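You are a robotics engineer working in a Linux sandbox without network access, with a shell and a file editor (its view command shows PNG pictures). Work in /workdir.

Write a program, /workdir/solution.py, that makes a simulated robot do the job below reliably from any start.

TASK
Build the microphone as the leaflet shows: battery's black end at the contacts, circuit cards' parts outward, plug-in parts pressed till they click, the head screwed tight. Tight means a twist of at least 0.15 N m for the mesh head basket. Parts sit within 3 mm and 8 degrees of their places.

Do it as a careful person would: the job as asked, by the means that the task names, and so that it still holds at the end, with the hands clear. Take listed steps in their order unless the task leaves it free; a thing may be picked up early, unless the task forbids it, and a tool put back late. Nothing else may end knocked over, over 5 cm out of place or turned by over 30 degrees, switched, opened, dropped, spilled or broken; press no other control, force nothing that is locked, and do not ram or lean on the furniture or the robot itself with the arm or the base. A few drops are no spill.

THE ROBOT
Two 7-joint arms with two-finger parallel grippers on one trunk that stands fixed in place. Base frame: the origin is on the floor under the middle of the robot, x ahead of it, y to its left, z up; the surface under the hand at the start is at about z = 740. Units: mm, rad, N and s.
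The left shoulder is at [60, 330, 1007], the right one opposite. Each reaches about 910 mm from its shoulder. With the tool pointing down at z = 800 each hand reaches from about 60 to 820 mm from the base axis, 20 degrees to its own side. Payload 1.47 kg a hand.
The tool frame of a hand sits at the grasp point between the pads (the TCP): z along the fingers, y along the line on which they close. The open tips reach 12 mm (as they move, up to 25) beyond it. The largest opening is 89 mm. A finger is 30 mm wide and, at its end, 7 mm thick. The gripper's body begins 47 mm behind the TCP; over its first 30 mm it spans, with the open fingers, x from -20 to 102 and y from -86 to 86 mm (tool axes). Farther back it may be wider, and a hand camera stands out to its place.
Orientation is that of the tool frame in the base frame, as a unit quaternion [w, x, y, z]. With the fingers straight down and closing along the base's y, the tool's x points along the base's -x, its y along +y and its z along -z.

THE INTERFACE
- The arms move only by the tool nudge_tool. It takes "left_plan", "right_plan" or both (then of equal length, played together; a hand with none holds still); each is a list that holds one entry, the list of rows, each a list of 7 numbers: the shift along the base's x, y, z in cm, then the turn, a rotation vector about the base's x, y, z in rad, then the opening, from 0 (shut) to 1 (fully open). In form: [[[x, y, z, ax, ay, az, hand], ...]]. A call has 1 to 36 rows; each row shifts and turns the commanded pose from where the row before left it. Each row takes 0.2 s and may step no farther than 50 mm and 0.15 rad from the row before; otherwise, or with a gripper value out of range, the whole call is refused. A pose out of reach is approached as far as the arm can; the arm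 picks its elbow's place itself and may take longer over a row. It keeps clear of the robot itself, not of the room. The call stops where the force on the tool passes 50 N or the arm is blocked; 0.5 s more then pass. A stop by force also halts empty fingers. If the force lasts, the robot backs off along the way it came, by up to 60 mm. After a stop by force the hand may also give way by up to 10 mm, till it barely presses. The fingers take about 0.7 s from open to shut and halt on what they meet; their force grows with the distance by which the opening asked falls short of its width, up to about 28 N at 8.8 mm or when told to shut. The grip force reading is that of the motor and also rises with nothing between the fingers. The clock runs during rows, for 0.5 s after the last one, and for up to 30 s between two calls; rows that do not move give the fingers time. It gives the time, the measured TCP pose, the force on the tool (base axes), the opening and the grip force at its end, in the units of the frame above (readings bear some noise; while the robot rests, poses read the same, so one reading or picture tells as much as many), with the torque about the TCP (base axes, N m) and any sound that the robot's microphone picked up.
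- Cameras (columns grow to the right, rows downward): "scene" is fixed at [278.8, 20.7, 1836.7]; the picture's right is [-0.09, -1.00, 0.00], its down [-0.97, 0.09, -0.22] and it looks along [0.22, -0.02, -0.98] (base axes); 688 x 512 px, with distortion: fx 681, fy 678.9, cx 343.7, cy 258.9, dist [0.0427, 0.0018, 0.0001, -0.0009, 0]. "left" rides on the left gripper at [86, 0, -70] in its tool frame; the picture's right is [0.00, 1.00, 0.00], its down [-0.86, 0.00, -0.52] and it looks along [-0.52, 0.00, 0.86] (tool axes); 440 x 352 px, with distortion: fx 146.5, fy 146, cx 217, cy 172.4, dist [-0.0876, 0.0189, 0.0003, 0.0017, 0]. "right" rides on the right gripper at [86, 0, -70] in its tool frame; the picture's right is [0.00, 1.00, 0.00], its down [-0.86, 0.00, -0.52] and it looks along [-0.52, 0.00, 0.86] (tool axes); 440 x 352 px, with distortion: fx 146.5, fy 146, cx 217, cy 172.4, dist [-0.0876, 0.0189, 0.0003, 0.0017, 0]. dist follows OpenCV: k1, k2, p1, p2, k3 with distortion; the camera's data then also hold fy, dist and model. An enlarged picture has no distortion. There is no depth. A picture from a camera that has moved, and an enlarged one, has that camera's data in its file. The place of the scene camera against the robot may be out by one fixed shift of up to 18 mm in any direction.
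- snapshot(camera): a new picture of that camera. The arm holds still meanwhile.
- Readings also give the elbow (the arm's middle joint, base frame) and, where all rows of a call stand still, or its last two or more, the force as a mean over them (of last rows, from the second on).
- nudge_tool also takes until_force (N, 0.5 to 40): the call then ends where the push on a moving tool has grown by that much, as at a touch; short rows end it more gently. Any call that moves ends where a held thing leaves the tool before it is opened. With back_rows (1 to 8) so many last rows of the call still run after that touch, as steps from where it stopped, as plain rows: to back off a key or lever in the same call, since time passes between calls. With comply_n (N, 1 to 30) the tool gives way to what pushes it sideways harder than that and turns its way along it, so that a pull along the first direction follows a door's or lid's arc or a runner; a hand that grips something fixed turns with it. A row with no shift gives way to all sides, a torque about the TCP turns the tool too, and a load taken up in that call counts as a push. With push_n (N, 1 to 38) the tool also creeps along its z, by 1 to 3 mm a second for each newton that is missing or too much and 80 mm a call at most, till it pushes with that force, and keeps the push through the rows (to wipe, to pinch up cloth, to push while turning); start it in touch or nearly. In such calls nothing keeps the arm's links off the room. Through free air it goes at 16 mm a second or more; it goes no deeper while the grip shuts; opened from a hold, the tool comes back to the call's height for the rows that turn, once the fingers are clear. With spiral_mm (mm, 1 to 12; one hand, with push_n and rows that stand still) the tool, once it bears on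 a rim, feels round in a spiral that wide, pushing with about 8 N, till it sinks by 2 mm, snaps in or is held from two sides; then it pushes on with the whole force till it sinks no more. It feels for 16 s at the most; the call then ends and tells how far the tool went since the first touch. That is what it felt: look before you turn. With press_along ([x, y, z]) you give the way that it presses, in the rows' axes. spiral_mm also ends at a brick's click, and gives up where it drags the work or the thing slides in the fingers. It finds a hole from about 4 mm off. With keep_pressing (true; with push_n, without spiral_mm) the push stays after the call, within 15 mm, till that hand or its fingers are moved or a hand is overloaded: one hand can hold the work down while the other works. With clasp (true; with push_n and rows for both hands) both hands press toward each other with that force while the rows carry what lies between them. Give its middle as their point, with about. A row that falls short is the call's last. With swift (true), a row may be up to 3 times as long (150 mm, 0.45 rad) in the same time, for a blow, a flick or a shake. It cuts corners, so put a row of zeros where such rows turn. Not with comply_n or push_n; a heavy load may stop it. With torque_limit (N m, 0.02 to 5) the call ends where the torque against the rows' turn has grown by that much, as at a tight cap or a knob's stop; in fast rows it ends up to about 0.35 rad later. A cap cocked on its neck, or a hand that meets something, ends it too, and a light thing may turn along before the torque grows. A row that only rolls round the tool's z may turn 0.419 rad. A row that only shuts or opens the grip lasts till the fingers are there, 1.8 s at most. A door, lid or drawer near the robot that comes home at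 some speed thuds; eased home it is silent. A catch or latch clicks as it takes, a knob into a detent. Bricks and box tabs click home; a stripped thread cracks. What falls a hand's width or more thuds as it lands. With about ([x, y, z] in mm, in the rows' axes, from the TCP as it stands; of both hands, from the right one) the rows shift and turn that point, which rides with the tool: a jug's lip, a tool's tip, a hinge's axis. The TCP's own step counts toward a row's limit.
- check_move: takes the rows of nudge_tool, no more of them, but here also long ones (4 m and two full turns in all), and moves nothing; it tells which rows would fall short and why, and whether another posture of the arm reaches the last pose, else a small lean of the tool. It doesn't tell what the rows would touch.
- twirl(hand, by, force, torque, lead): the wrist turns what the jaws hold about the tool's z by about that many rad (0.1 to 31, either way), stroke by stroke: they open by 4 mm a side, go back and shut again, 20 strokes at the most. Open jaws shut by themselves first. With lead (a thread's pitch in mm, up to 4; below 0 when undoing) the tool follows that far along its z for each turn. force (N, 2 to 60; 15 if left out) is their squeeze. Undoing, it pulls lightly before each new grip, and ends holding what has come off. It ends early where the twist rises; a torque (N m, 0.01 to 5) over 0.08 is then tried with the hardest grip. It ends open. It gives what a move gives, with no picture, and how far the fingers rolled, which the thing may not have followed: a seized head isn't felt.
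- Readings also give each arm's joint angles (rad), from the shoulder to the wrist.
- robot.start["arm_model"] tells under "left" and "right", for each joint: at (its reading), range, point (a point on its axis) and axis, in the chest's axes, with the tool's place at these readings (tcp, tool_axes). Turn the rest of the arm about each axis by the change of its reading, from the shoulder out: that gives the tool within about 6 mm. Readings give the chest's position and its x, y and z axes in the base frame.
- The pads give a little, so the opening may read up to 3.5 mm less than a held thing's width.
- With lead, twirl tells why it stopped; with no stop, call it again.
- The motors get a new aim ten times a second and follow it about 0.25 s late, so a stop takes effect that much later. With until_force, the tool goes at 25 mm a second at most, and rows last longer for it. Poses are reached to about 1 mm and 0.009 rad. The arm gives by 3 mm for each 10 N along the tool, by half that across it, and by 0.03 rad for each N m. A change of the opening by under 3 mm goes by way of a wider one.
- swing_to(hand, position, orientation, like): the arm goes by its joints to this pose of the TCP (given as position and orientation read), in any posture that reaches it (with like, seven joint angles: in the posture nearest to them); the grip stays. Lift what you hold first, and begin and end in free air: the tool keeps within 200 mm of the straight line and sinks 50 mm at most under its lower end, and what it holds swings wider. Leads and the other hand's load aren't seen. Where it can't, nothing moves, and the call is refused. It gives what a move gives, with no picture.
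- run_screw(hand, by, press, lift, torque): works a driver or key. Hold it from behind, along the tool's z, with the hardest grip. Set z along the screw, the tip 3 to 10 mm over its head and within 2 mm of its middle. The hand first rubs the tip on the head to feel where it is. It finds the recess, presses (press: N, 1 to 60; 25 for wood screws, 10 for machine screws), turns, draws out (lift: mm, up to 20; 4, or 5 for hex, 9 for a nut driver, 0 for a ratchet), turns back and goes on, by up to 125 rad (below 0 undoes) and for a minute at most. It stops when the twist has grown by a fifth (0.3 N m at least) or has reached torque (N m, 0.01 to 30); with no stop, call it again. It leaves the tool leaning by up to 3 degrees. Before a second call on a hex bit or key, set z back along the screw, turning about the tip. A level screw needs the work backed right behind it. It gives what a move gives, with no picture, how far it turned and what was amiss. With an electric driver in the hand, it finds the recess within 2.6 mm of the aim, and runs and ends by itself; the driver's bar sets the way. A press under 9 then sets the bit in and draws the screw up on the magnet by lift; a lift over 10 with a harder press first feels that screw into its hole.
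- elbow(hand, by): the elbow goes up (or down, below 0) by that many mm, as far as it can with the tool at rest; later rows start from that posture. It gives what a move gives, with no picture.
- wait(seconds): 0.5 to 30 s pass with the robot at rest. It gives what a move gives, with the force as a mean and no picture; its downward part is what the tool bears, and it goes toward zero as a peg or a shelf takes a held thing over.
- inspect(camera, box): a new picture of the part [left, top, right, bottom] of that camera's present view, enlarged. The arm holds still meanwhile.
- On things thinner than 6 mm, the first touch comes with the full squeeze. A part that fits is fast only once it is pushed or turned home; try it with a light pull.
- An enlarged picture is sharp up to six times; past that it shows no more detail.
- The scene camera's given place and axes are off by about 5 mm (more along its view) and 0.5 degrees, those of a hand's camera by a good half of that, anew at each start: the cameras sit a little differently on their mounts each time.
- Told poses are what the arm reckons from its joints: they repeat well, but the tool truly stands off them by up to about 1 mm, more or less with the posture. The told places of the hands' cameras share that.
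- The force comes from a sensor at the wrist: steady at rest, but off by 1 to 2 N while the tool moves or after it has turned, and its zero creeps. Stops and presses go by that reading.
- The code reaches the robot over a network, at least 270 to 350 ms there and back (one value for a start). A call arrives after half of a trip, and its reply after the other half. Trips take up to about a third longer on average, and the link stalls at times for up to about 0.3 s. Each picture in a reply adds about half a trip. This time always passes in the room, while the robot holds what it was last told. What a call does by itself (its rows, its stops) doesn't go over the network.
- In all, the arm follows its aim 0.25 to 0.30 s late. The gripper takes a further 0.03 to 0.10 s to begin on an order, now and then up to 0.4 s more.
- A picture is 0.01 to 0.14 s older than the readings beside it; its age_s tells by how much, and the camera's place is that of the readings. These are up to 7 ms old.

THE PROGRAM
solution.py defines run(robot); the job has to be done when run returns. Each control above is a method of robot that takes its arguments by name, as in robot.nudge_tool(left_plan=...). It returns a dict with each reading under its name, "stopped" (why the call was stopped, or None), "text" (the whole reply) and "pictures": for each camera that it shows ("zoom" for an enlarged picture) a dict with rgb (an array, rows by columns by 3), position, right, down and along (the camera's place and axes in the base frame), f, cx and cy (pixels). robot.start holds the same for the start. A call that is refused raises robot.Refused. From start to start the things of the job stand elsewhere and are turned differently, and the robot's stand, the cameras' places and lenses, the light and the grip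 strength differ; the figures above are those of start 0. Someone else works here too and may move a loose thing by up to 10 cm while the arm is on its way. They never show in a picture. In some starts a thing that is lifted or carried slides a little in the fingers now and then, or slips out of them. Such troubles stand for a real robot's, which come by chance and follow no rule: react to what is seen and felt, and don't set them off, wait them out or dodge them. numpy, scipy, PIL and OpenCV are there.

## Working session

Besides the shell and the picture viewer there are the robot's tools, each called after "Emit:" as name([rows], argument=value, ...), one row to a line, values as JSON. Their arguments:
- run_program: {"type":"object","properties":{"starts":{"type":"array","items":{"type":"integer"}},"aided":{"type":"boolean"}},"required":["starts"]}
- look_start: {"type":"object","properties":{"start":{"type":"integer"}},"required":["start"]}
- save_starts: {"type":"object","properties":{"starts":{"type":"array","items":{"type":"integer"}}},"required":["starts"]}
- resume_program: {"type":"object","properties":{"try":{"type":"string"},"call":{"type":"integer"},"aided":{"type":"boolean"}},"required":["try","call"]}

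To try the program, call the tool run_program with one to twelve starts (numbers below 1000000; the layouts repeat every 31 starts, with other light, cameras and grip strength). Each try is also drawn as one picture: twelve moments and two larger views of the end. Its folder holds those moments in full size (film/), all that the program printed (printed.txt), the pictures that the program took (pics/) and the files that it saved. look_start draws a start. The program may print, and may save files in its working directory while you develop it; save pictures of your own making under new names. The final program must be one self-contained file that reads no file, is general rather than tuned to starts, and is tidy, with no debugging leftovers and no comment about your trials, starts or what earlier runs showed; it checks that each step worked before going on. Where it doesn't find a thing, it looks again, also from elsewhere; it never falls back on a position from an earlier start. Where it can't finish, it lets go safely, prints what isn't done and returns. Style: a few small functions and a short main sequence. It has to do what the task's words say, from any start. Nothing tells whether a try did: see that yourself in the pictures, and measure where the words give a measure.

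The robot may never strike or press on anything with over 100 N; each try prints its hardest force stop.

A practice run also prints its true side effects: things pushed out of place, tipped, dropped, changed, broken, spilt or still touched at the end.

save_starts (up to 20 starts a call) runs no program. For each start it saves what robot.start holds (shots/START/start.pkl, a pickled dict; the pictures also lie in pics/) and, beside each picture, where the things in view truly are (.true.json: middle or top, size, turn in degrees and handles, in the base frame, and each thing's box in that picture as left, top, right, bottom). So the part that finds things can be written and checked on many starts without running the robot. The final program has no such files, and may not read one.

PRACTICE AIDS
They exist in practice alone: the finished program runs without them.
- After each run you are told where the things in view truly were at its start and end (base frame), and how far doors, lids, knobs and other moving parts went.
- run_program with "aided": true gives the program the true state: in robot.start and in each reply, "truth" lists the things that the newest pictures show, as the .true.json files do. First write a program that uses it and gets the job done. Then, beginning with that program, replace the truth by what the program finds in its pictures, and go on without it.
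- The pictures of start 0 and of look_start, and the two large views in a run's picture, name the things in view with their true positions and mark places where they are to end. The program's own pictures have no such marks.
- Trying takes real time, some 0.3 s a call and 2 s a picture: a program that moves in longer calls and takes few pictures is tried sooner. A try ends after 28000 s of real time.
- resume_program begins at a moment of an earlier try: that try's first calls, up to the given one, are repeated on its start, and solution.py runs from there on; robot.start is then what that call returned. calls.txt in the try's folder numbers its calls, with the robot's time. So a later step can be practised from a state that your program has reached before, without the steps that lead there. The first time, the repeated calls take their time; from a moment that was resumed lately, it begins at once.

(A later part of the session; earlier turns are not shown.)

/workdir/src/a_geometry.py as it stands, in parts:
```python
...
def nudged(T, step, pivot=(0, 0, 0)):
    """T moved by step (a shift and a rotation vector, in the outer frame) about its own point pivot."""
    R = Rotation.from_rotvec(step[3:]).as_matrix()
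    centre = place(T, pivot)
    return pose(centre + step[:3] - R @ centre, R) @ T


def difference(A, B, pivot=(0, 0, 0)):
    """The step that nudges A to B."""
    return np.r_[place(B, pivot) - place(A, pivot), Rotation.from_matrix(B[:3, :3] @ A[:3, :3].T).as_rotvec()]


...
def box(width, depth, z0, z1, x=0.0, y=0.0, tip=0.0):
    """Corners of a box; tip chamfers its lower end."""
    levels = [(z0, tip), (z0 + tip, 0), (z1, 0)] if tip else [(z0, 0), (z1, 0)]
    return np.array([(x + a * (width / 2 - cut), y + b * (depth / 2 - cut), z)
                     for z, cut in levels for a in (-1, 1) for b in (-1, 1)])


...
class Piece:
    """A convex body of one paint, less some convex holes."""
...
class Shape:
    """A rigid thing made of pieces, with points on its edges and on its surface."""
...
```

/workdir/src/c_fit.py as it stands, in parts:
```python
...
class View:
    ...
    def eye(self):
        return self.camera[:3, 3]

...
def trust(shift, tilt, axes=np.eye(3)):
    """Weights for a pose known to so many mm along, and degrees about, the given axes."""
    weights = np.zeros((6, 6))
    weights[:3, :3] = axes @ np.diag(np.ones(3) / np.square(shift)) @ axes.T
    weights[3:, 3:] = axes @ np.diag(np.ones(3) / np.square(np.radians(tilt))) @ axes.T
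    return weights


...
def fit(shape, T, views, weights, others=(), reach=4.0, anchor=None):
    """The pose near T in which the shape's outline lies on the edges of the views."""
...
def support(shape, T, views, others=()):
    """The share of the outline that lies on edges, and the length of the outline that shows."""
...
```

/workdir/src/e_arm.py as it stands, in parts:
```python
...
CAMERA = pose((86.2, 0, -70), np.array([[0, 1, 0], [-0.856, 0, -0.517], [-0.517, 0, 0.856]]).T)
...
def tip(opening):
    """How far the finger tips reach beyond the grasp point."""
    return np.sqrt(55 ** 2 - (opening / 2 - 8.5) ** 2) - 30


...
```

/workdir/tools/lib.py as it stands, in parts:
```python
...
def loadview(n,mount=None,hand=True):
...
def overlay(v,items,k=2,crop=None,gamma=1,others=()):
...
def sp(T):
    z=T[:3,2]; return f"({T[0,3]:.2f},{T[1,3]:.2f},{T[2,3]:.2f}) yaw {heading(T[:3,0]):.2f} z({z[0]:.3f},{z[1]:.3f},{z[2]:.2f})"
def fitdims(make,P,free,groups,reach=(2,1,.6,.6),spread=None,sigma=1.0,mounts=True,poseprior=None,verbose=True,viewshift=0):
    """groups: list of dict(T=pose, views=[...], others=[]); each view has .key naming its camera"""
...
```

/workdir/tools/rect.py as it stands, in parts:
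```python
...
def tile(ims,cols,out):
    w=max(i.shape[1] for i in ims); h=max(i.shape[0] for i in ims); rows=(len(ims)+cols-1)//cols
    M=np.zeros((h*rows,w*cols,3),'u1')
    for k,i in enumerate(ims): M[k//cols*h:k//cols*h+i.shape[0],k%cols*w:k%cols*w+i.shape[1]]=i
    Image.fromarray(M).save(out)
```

Emit:
run_program(starts=[4], aided=true)

```text
start 4: the program crashed; ended at 178 s after 88 calls; force stops 0; side effects: none; picture: runs/008_start4/film.png
truly, at the start (base frame, mm): microphone desk base middle [550.0, -60.0, 768.0], turned -90.0 degrees; rubber damping ring middle [681.0, 29.0, 756.0], turned -124.0 degrees; preamp circuit card middle [631.0, 200.0, 780.0], turned -90.0 degrees; preamp circuit card middle [631.0, 275.0, 780.0], turned -90.0 degrees; microphone body tube middle [389.0, 312.0, 785.0], turned -124.0 degrees; brass trim ring middle [535.0, -245.0, 765.0], turned -90.0 degrees; nine volt battery middle [576.0, 158.0, 758.0], turned -166.0 degrees; microphone frame middle [343.0, 207.0, 796.0], turned -172.0 degrees; capsule deck middle [384.0, 79.0, 758.0], turned -15.0 degrees; capsule saddle middle [643.0, 316.0, 761.0], turned 25.0 degrees; microphone capsule middle [680.0, 205.0, 754.0], turned 137.0 degrees; mesh head basket middle [452.0, -258.0, 785.0], turned -107.0 degrees; battery cover middle [426.0, 167.0, 760.0], turned 129.0 degrees; gain knob middle [331.0, -155.0, 749.0], turned 116.0 degrees; mute button cap middle [532.0, -448.0, 756.0], turned 123.0 degrees; pop filter middle [595.0, -380.0, 850.0], turned -90.0 degrees
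truly, at the end (base frame, mm): microphone desk base middle [550.0, -60.0, 768.0], turned -90.0 degrees; rubber damping ring middle [590.0, -60.0, 780.0], turned 112.0 degrees; preamp circuit card middle [631.0, 200.0, 780.0], turned -90.0 degrees; preamp circuit card middle [631.0, 275.0, 780.0], turned -90.0 degrees; microphone body tube middle [389.0, 312.0, 785.0], turned -124.0 degrees; brass trim ring middle [535.0, -245.0, 765.0], turned -90.0 degrees; nine volt battery middle [524.0, 6.0, 782.0], turned -89.0 degrees; microphone frame middle [343.0, 207.0, 796.0], turned -172.0 degrees; capsule deck middle [384.0, 79.0, 758.0], turned -15.0 degrees; capsule saddle middle [643.0, 316.0, 761.0], turned 25.0 degrees; microphone capsule middle [680.0, 205.0, 754.0], turned 137.0 degrees; mesh head basket middle [452.0, -258.0, 785.0], turned -107.0 degrees; battery cover middle [426.0, 167.0, 760.0], turned 129.0 degrees; gain knob middle [331.0, -155.0, 749.0], turned 116.0 degrees; mute button cap middle [532.0, -448.0, 756.0], turned 123.0 degrees; pop filter middle [595.0, -380.0, 850.0], turned -90.0 degrees
Traceback (most recent call last):
  File "solution.py", line 1079, in run
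    take(p,t,things,M); put(p,t,step,base,done,things,M); done.append(t)
    ~~~~^^^^^^^^^^^^^^
  File "solution.py", line 1033, in take
    h.travel(sp,back(p.take.pose,clear+40),h.arm.solve([back(p.take.pose,clear+40)],p.take.joints)[0][0])
    ~~~~~~~~^^^^^^^^^^^^^^^^^^^^^^^^^^^^^^^^^^^^^^^^^^^^^^^^^^^^^^^^^^^^^^^^^^^^^^^^^^^^^^^^^^^^^^^^^^^^^
  File "solution.py", line 779, in travel
    raise Setback("no free way for the %s hand" % self.name)
<run_path>.Setback: no free way for the right hand
```

```bash
cd /workdir && cut -c1-250 runs/008_start4/log.txt
```

```text
[10 25s 25r] calib left 4 (550.2,-59.7,747.2) yaw -90.1 z(-0.000,-0.001,1.00) [ 1.97 -2.14 -4.49] [-0.25  0.18 -0.02]
[19 52s 50r] calib right 4 (549.7,-60.0,746.9) yaw -90.3 z(0.002,0.002,1.00) [ 2.76 -0.32  0.39] [ 0.09 -0.25  0.46]
[20 60s 57r] ===== battery left 1.1884761939437718 26.4 [ 0.   -8.92 13.66] 14.999999999999996
[24 70s 69r] seen battery truth (576.0,158.0,749.8) yaw -166.0 z(0.000,0.000,1.00) far (576.2,158.7,748.2) yaw -165.8 z(-0.005,0.017,1.00) both (575.9,159.3,747.4) yaw -165.7 z(-0.003,0.012,1.00) (np.float64(0.7159051991520807), np.float64(581.679159
[26 74s 74r] gripped True [ 0.09 -0.29  0.46] 26.5 [-0.9  0.2  2.6]
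[28 76s 79r] held [ 1.02  0.38 -0.33] [-0.05  0.02  0.11] (np.float64(0.7982582375270588), np.float64(265.2915219143532)) 26.5
[30 80s 86r] carry [ 0.48 -0.38  0.86] [ 0.32 -1.34  0.79] (np.float64(0.750656941041442), np.float64(260.0135089919515))
[32 80s 89r] base (549.5,-59.6,746.9) yaw -89.9 z(0.000,-0.004,1.00) (np.float64(0.7955593618098324), np.float64(2068.566553728317))
[34 84s 93r] err [-0.23 -0.25 -0.11]
[36 86s 96r]     nudge_tool {'until_force': 4} {'stopped': "stopped in row 3 (left hand): the force on the tool changed by as much as was asked; the commanded pose now lies on the row's line, as far along as the tool got", 'stopped in row 3 (left han
[36 86s 96r] touch False z 12.6 [ 0.2  0.4 -0.1] [-0.63 -0.05 -0.01]
[37 87s 99r]   push z 12.5 [-0.2  0.6  2.5] 26.5
[38 88s 101r]   push z 12.5 [-0.7  0.8  4.4] 26.5
[39 89s 103r]   push z 12.4 [-1.1  1.2  6. ] 26.5
[40 90s 105r]   push z 12.3 [-1.   1.1  6.1] 26.5
[41 92s 107r]   push z 12.0 [-0.2  0.2  6.8] 26.5
[42 93s 110r]   push z 6.5 [2.5 0.  0.6] 26.5
[43 94s 112r]   push z 5.3 [2.6 0.4 0.5] 26.5
[44 95s 114r]   push z 5.1 [2.8 0.3 0.3] 26.5
[45 96s 116r]   push z 3.9 [3.1 0.1 0.4] 26.5
[46 97s 118r]   push z 2.9 [2.7 0.  0.6] 26.5
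[47 98s 121r]   push z 1.7 [2.7 0.8 0.7] 26.5
[48 99s 124r]   push z 1.7 [1.9 1.6 2.7] 26.5
[49 100s 126r]   push z 1.6 [1.7 0.8 4.2] 26.5
[50 101s 128r]   push z 1.6 [0.6 1.2 5.9] 26.5
[51 102s 131r]   push z 1.5 [-0.4  1.8  7.7] 26.5
[52 104s 134r]   push z 1.3 [-1.   2.3  9. ] 26.5
[54 105s 138r] relaxed z 1.3 [ 1.8  0.8 -0.8]
[57 108s 142r] after (-65.9,-23.6,26.1) yaw 0.3 z(0.010,-0.026,1.00) (np.float64(0.719905752048134), np.float64(287.3955394953042)) TRUTH [([524.0, 6.0, 782.0], -89.0, 0, [773.0, 790.0])] [([550.0, -60.0, 768.0], -90.0, 0, [749.0, 788.0])]
[57 108s 149r] ===== rubber ring left 0.8634137759446638 43.7 [0. 0. 4.] 0.0
[61 120s 159r] seen rubber ring truth (681.0,29.0,749.5) yaw -124.0 z(0.000,0.000,1.00) far (680.7,28.5,747.5) yaw -124.1 z(0.007,-0.016,1.00) both (681.1,28.3,748.2) yaw -124.2 z(0.001,-0.012,1.00) (np.float64(0.6424514424383067), np.float64(557.931
[63 124s 163r] gripped True [-0.78 -0.2   0.92] 43.7 [0.  0.1 2.3]
[65 126s 167r] held [-0.94  0.35  0.24] [0.31 0.86 0.11] (np.float64(0.6404956221559384), np.float64(246.91134851599895)) 43.7
[67 138s 185r]     nudge_tool {} {'left hand out of reach, approached as far as the arm can': 'row 11 (row 11: joint 7 at its end (1 is at the shoulder); short by 15.0 mm and 0.087 rad)'}
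[69 146s 197r] carry [-0.44 -0.04  0.62] [ 0.01 -1.33  0.12] (np.float64(0.7014309961372268), np.float64(249.92766497766374))
[71 146s 200r] base (550.7,-59.6,746.6) yaw -90.0 z(-0.002,0.001,1.00) (np.float64(0.8400097006723326), np.float64(1627.6225068915483))
[73 150s 203r] err [0.19 0.02 0.86]
[75 153s 209r]     nudge_tool {'until_force': 4} {'stopped': "stopped in row 5 (left hand): the force on the tool changed by as much as was asked; the commanded pose now lies on the row's line, as far along as the tool got", 'stopped in row 5 (left h
[75 153s 209r] touch False z 0.5 [ 0.  -0.4  0.8] [0.29 0.52 0.01]
[76 154s 211r]   push z 0.5 [-0.6 -0.1  2.6] 42.3
[77 155s 214r]   push z 0.4 [-0.8  0.6  4.7] 42.3
[78 156s 217r]   push z 0.4 [-1.1  1.1  5.9] 42.3
[79 157s 219r]   push z 0.4 [-1.7  1.7  7.6] 42.3
[80 158s 222r]   push z 0.4 [-1.9  2.2  9. ] 42.3
[81 160s 224r]   push z 0.4 [-2.6  2.8 10.5] 42.3
[83 161s 229r] relaxed z 0.4 [-2.1  2.1  9.1]
[86 164s 235r] after (0.3,39.7,24.8) yaw -149.8 z(0.004,-0.015,1.00) (np.float64(0.8587762309555215), np.float64(281.5405321031485)) TRUTH [([590.0, -60.0, 780.0], 112.0, 0, [773.0, 786.0])] [([550.0, -60.0, 768.0], -90.0, 0, [749.0, 788.0])]
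[86 164s 236r] ===== mute cap right 0.43013134790718555 17.8 [ 0.   -0.02  7.32] 14.999999999999996
```

```bash
cd /workdir && cat > /tmp/a.py <<'EOF'
exec(open('/workdir/tools/lib.py').read())
ims=[]
for n,M in(('runs/007_start4/left7',[1.97,-2.14,-4.49,-.25,.18,-.02]),('runs/007_start4/right7',[2.76,-.32,.39,.09,-.25,.46])):
    v=loadview(n,CAMERA@nudged(np.eye(4),np.r_[M[:3],np.radians(M[3:])]),hand=False); o=v.d['opening']
    s=Shape(*[Piece('black',box(32,6.5,tip(o)-40,tip(o),y=k*(o/2+3.25))) for k in(-1,1)])
    ims.append(overlay(v,[(s,v.tool)],2.2,gamma=.45))
for n in sorted(glob.glob('runs/008_start4/*near.pkl'))+sorted(glob.glob('runs/008_start4/*held.pkl')):
    v=loadview(n[:-4],hand=False); o=v.d['opening']
    s=Shape(*[Piece('black',box(32,6.5,tip(o)-40,tip(o),y=k*(o/2+3.25))) for k in(-1,1)])
    ims.append(overlay(v,[(s,v.tool)],2.2,gamma=.45))
tile(ims[:2]+ims[3:5],2,'view/a.png')
EOF
python3 /tmp/a.py
```

```text
(no output)
```

View /workdir/view/a.png

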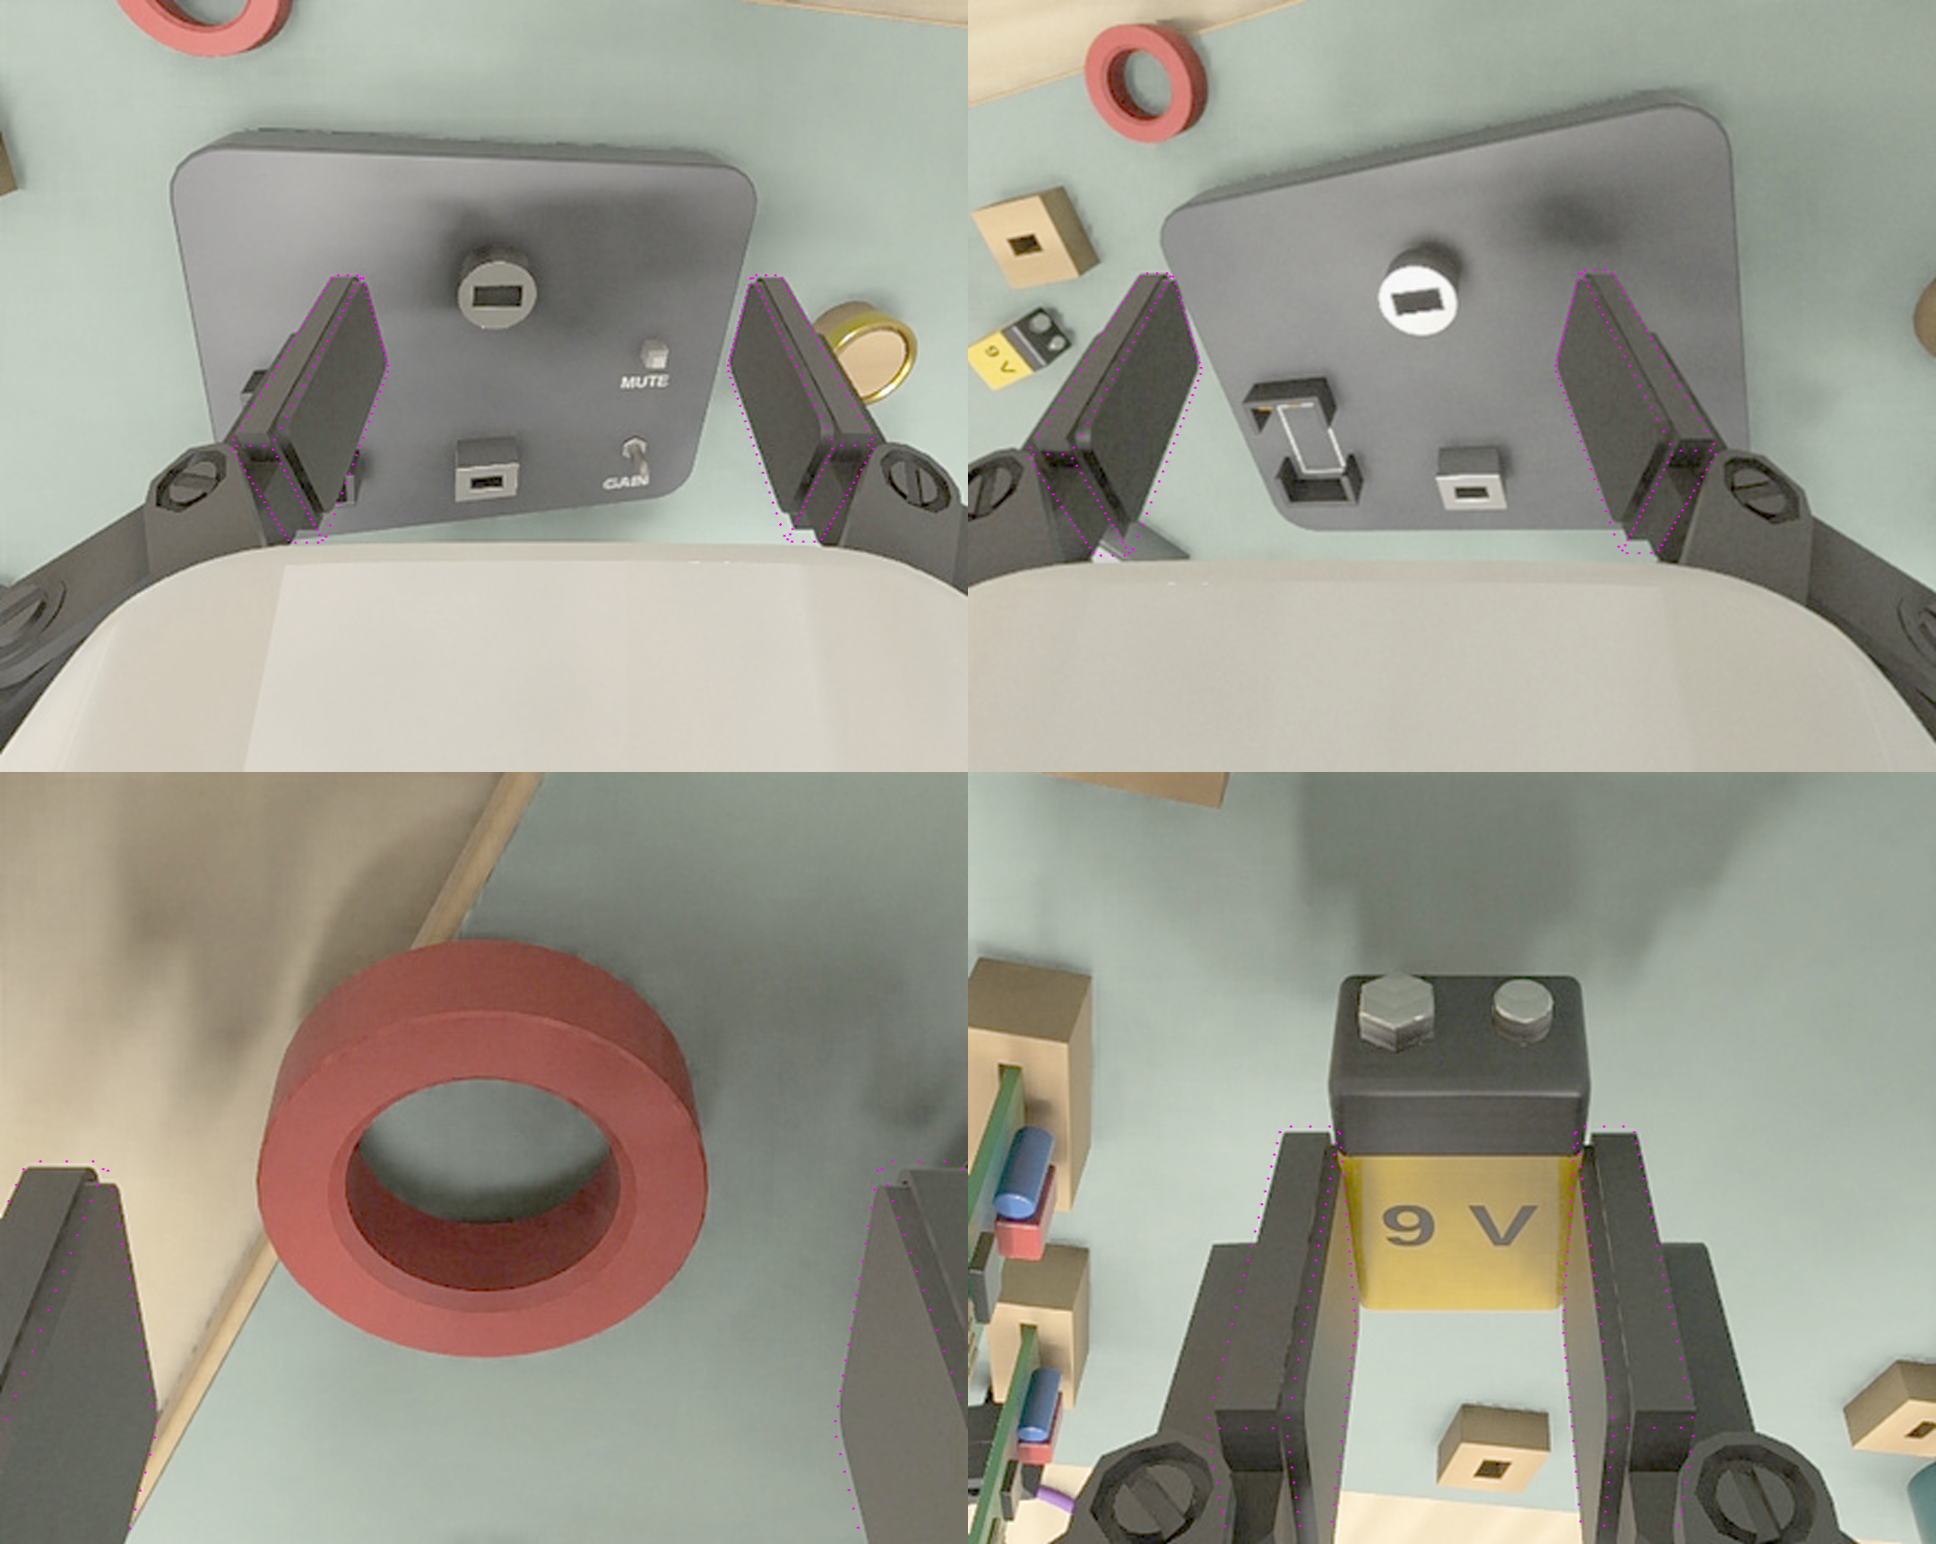

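```bash
cd /workdir && cat > /tmp/a.py <<'EOF'
exec(open('/workdir/tools/lib.py').read())
def plate(w,r,y0,y1,z0,z1):
    a=np.radians(np.linspace(0,90,5)); xz=[(s*(w/2-r+r*np.cos(t)),z1-r+r*np.sin(t)) for s in(-1,1) for t in a]+[(-w/2,z0),(w/2,z0)]
    return np.array([(x,y,z) for x,z in xz for y in(y0,y1)])
def mk(p,o=88.8):
    h,e=o/2,tip(o); out=[]
    for s in(-1,1):
        out+=[Piece('black',plate(p['pw'],p['pr'],s*h,s*(h+p['pt']),e-p['pl'],e-p['pe'])),Piece('black',plate(p['w'],p['r'],s*(h+p['pt']),s*(h+p['t']),e-p['l'],e)),
              Piece('black',plate(p['rw'],p['rr'],s*(h+p['t']),s*(h+p['rt']),e-p['l'],e-p['re']))]
    return Shape(*out)
P=dict(pw=30,pr=2,pt=1.5,pl=37,pe=.7,w=32,r=3.5,t=6.5,l=39,rw=15,rr=4,rt=13,re=8)
G=[]
for n,M in(('left',[1.97,-2.14,-4.49,-.25,.18,-.02]),('right',[2.76,-.32,.39,.09,-.25,.46])):
    vs=[loadview(f'runs/007_start4/{n}{k}',hand=False) for k in(0,2,3,5,7,8)]
    for v in vs: v.camera=CAMERA@nudged(np.eye(4),np.r_[M[:3],np.radians(M[3:])]); v.key=None
    G.append(dict(T=np.eye(4),views=vs,W=trust(3,.1)))
P,_=fitdims(mk,P,list(P),G,reach=(1.5,1,.6,.6,.4),mounts=False)
for g in G:
    print(sp(g['T']),[np.round(support(mk(P),g['T'],[v])[0],2) for v in g['views']])
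    for v in g['views']:
        T=fit(mk(P),np.eye(4),[v],trust(4,.3),reach=2); d=difference(np.eye(4),T); print('   ',d[:3],np.degrees(d[3:]))
tile([overlay(g['views'][k],[(mk(P),g['T'])],2.2,gamma=.45) for g in G for k in(1,4)],2,'view/a.png')
EOF
python3 /tmp/a.py
```

```text
pw=29.24 pr=0.52 pt=2.85 pl=37.89 pe=1.33 w=29.37 r=2.16 t=8.89 l=39.01 rw=15.43 rr=4.31 rt=13.91 re=8.31
(0.27,0.25,1.73) yaw 0.07 z(-0.000,-0.000,1.00) [np.float64(0.76), np.float64(0.62), np.float64(0.69), np.float64(0.66), np.float64(0.58), np.float64(0.55)]
    [0.2  0.29 1.69] [ 0.02 -0.02  0.08]
    [0.27 0.25 1.7 ] [0.03 0.   0.11]
    [0.21 0.27 1.74] [ 0.06 -0.04  0.1 ]
    [0.25 0.31 1.7 ] [-0.01 -0.04  0.09]
    [0.4  0.24 1.45] [0.01 0.01 0.14]
    [0.33 0.22 1.49] [ 0.04 -0.06  0.12]
(0.28,0.05,1.78) yaw 0.17 z(-0.000,0.002,1.00) [np.float64(0.74), np.float64(0.67), np.float64(0.84), np.float64(0.61), np.float64(0.54), np.float64(0.53)]
    [0.24 0.09 1.87] [-0.15  0.03  0.23]
    [0.22 0.08 1.89] [-0.13  0.01  0.19]
    [0.25 0.06 1.82] [-0.09  0.02  0.15]
    [0.16 0.04 1.82] [-0.15 -0.01  0.15]
    [0.34 0.03 1.35] [-0.03 -0.03  0.19]
    [ 0.33 -0.05  1.28] [ 0.06 -0.08  0.03]
```

View /workdir/view/a.png

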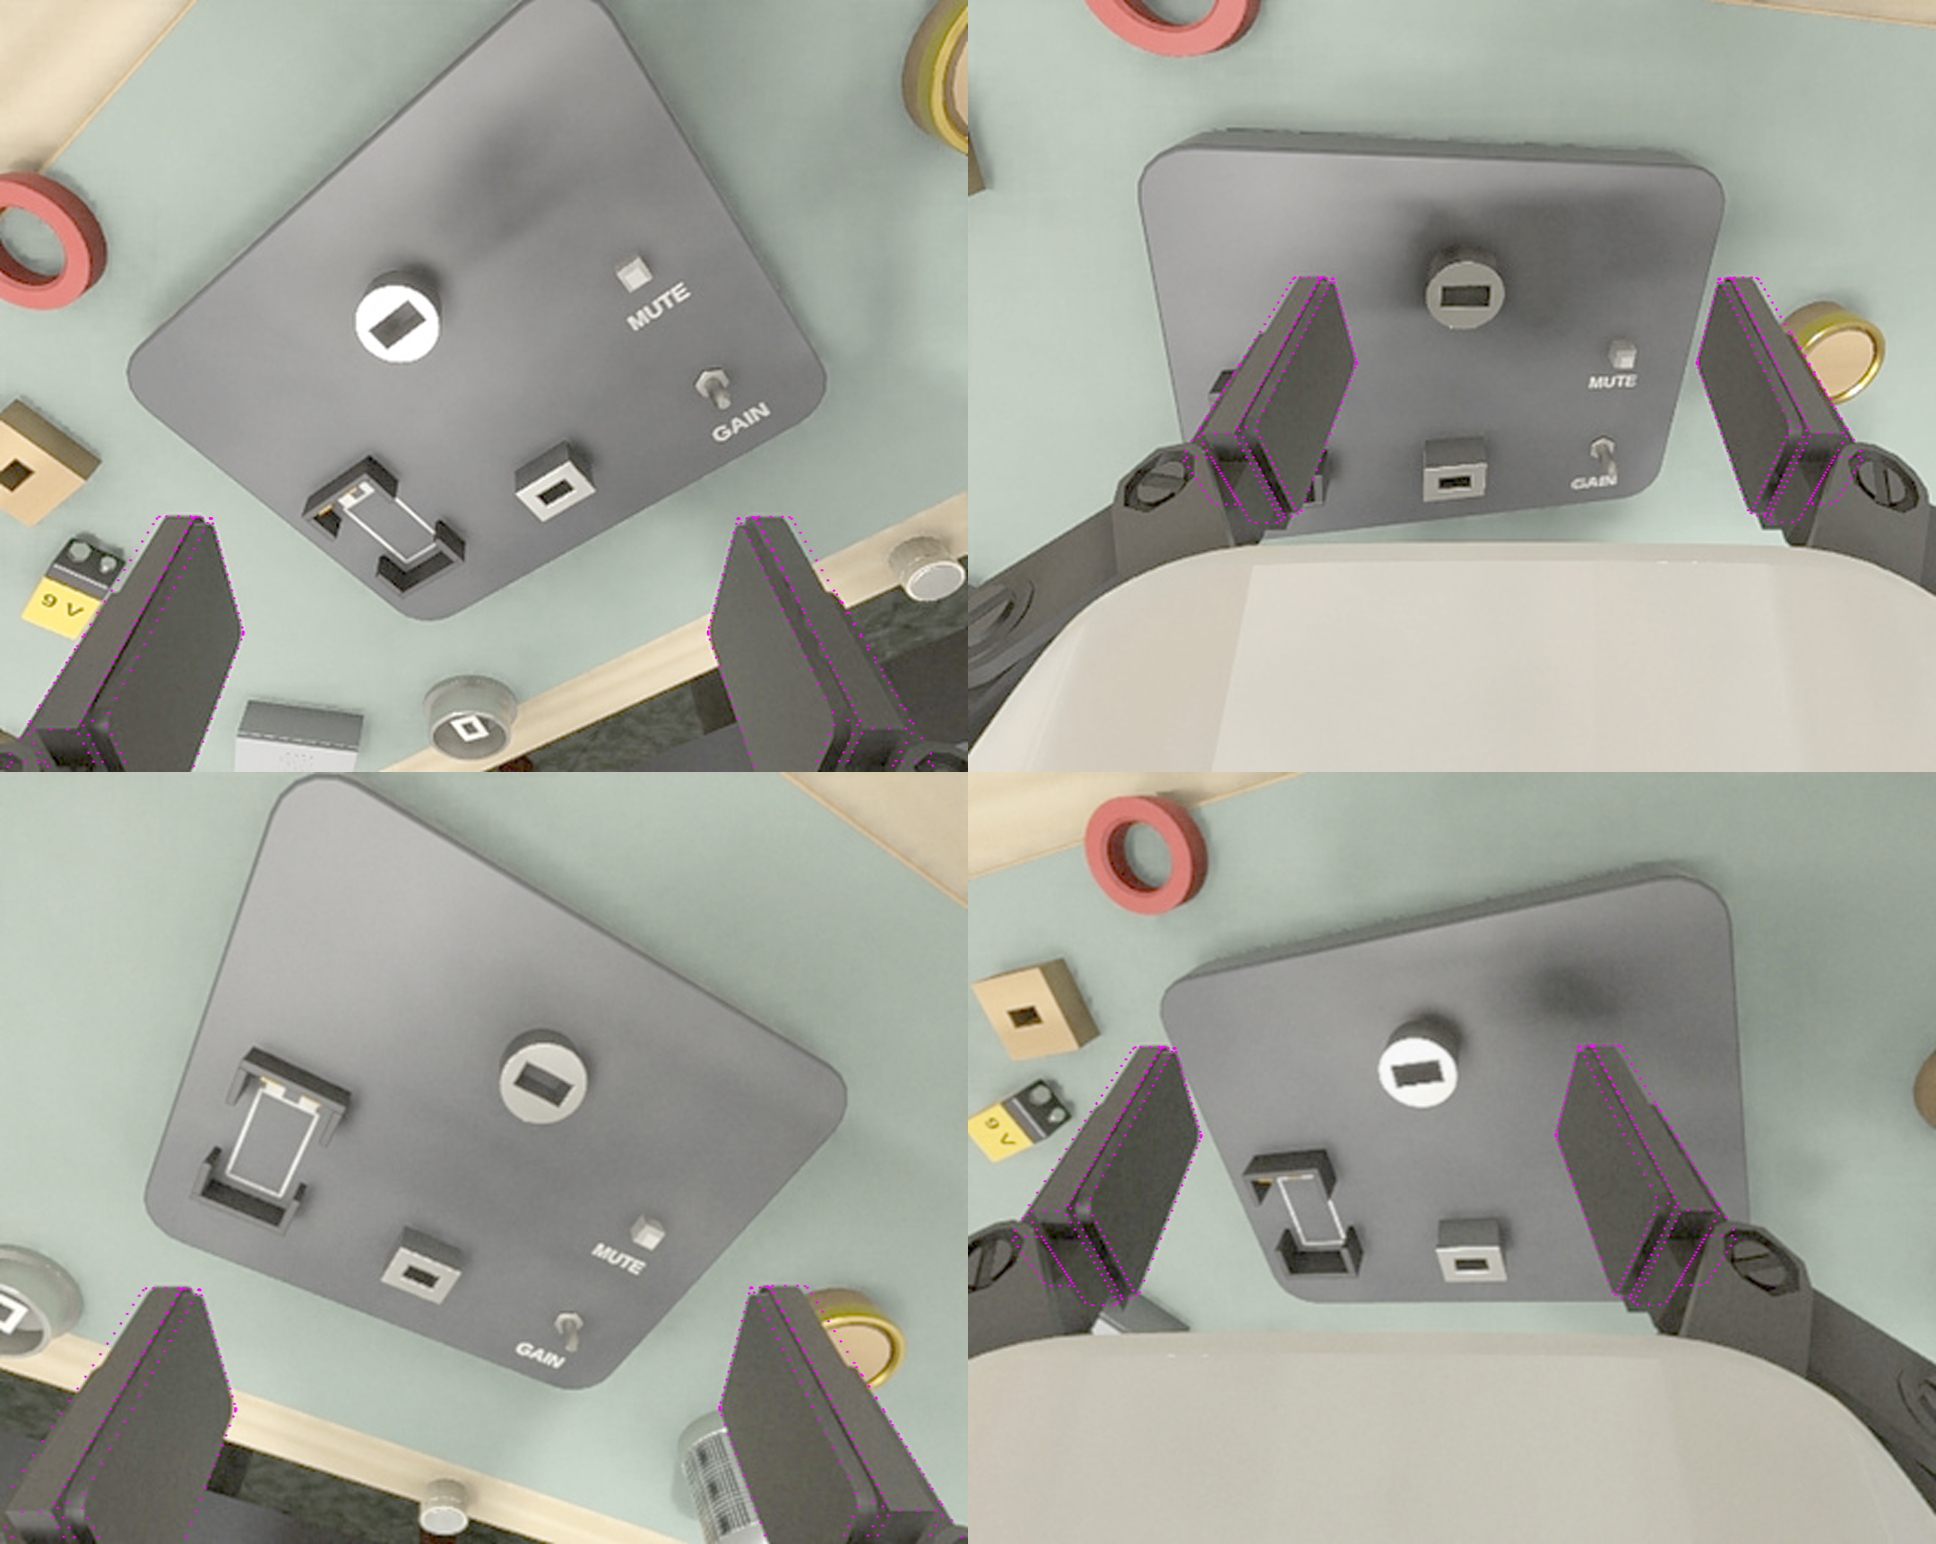

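```bash
cd /workdir && sed -i "s/^P=dict(pw=30.*/P=dict(pw=29.3,pr=1,pt=2,pl=37.5,pe=1,w=31,r=3,t=7,l=39,rw=15,rr=4,rt=13,re=9)/; s/reach=(1.5,1,.6,.6,.4),mounts=False/reach=(.7,.6,.6,.4,.4),mounts=False,sigma=.3/; s/G.append(dict(T=np.eye(4)/G.append(dict(T=pose((.27,.15,1.7))/; s/^tile.*/tile([overlay(g['views'][k],[(mk(P),g['T'])],3,gamma=.45)[330:1050,:700] for g in G[:1] for k in(1,4)],2,'view\/a.png')/" /tmp/a.py; python3 /tmp/a.py
```

```text
pw=28.96 pr=1.16 pt=2.03 pl=37.88 pe=0.74 w=31.77 r=2.95 t=6.91 l=39.07 rw=14.90 rr=4.00 rt=12.69 re=9.00
(0.22,0.27,1.01) yaw 0.10 z(-0.000,-0.000,1.00) [np.float64(0.67), np.float64(0.66), np.float64(0.71), np.float64(0.68), np.float64(0.54), np.float64(0.51)]
    [0.15 0.32 1.06] [-0.01 -0.02  0.14]
    [0.23 0.29 1.01] [ 0.03 -0.02  0.1 ]
    [0.17 0.3  1.03] [ 0.04 -0.04  0.09]
    [0.19 0.32 1.  ] [-0.04 -0.05  0.13]
    [0.24 0.22 1.  ] [ 0.01 -0.02  0.09]
    [0.26 0.25 1.04] [-0.02 -0.05  0.18]
(0.25,0.07,1.08) yaw 0.18 z(-0.001,0.003,1.00) [np.float64(0.69), np.float64(0.67), np.float64(0.83), np.float64(0.61), np.float64(0.51), np.float64(0.47)]
    [0.18 0.1  1.14] [-0.15 -0.03  0.2 ]
    [0.22 0.09 1.14] [-0.15 -0.05  0.25]
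    [0.27 0.06 1.09] [-0.1  -0.06  0.16]
    [0.24 0.08 1.06] [-0.15 -0.04  0.2 ]
    [0.33 0.05 1.07] [-0.21 -0.08  0.31]
    [ 0.72 -0.5   0.1 ] [ 0.2  -0.1  -0.26]
```

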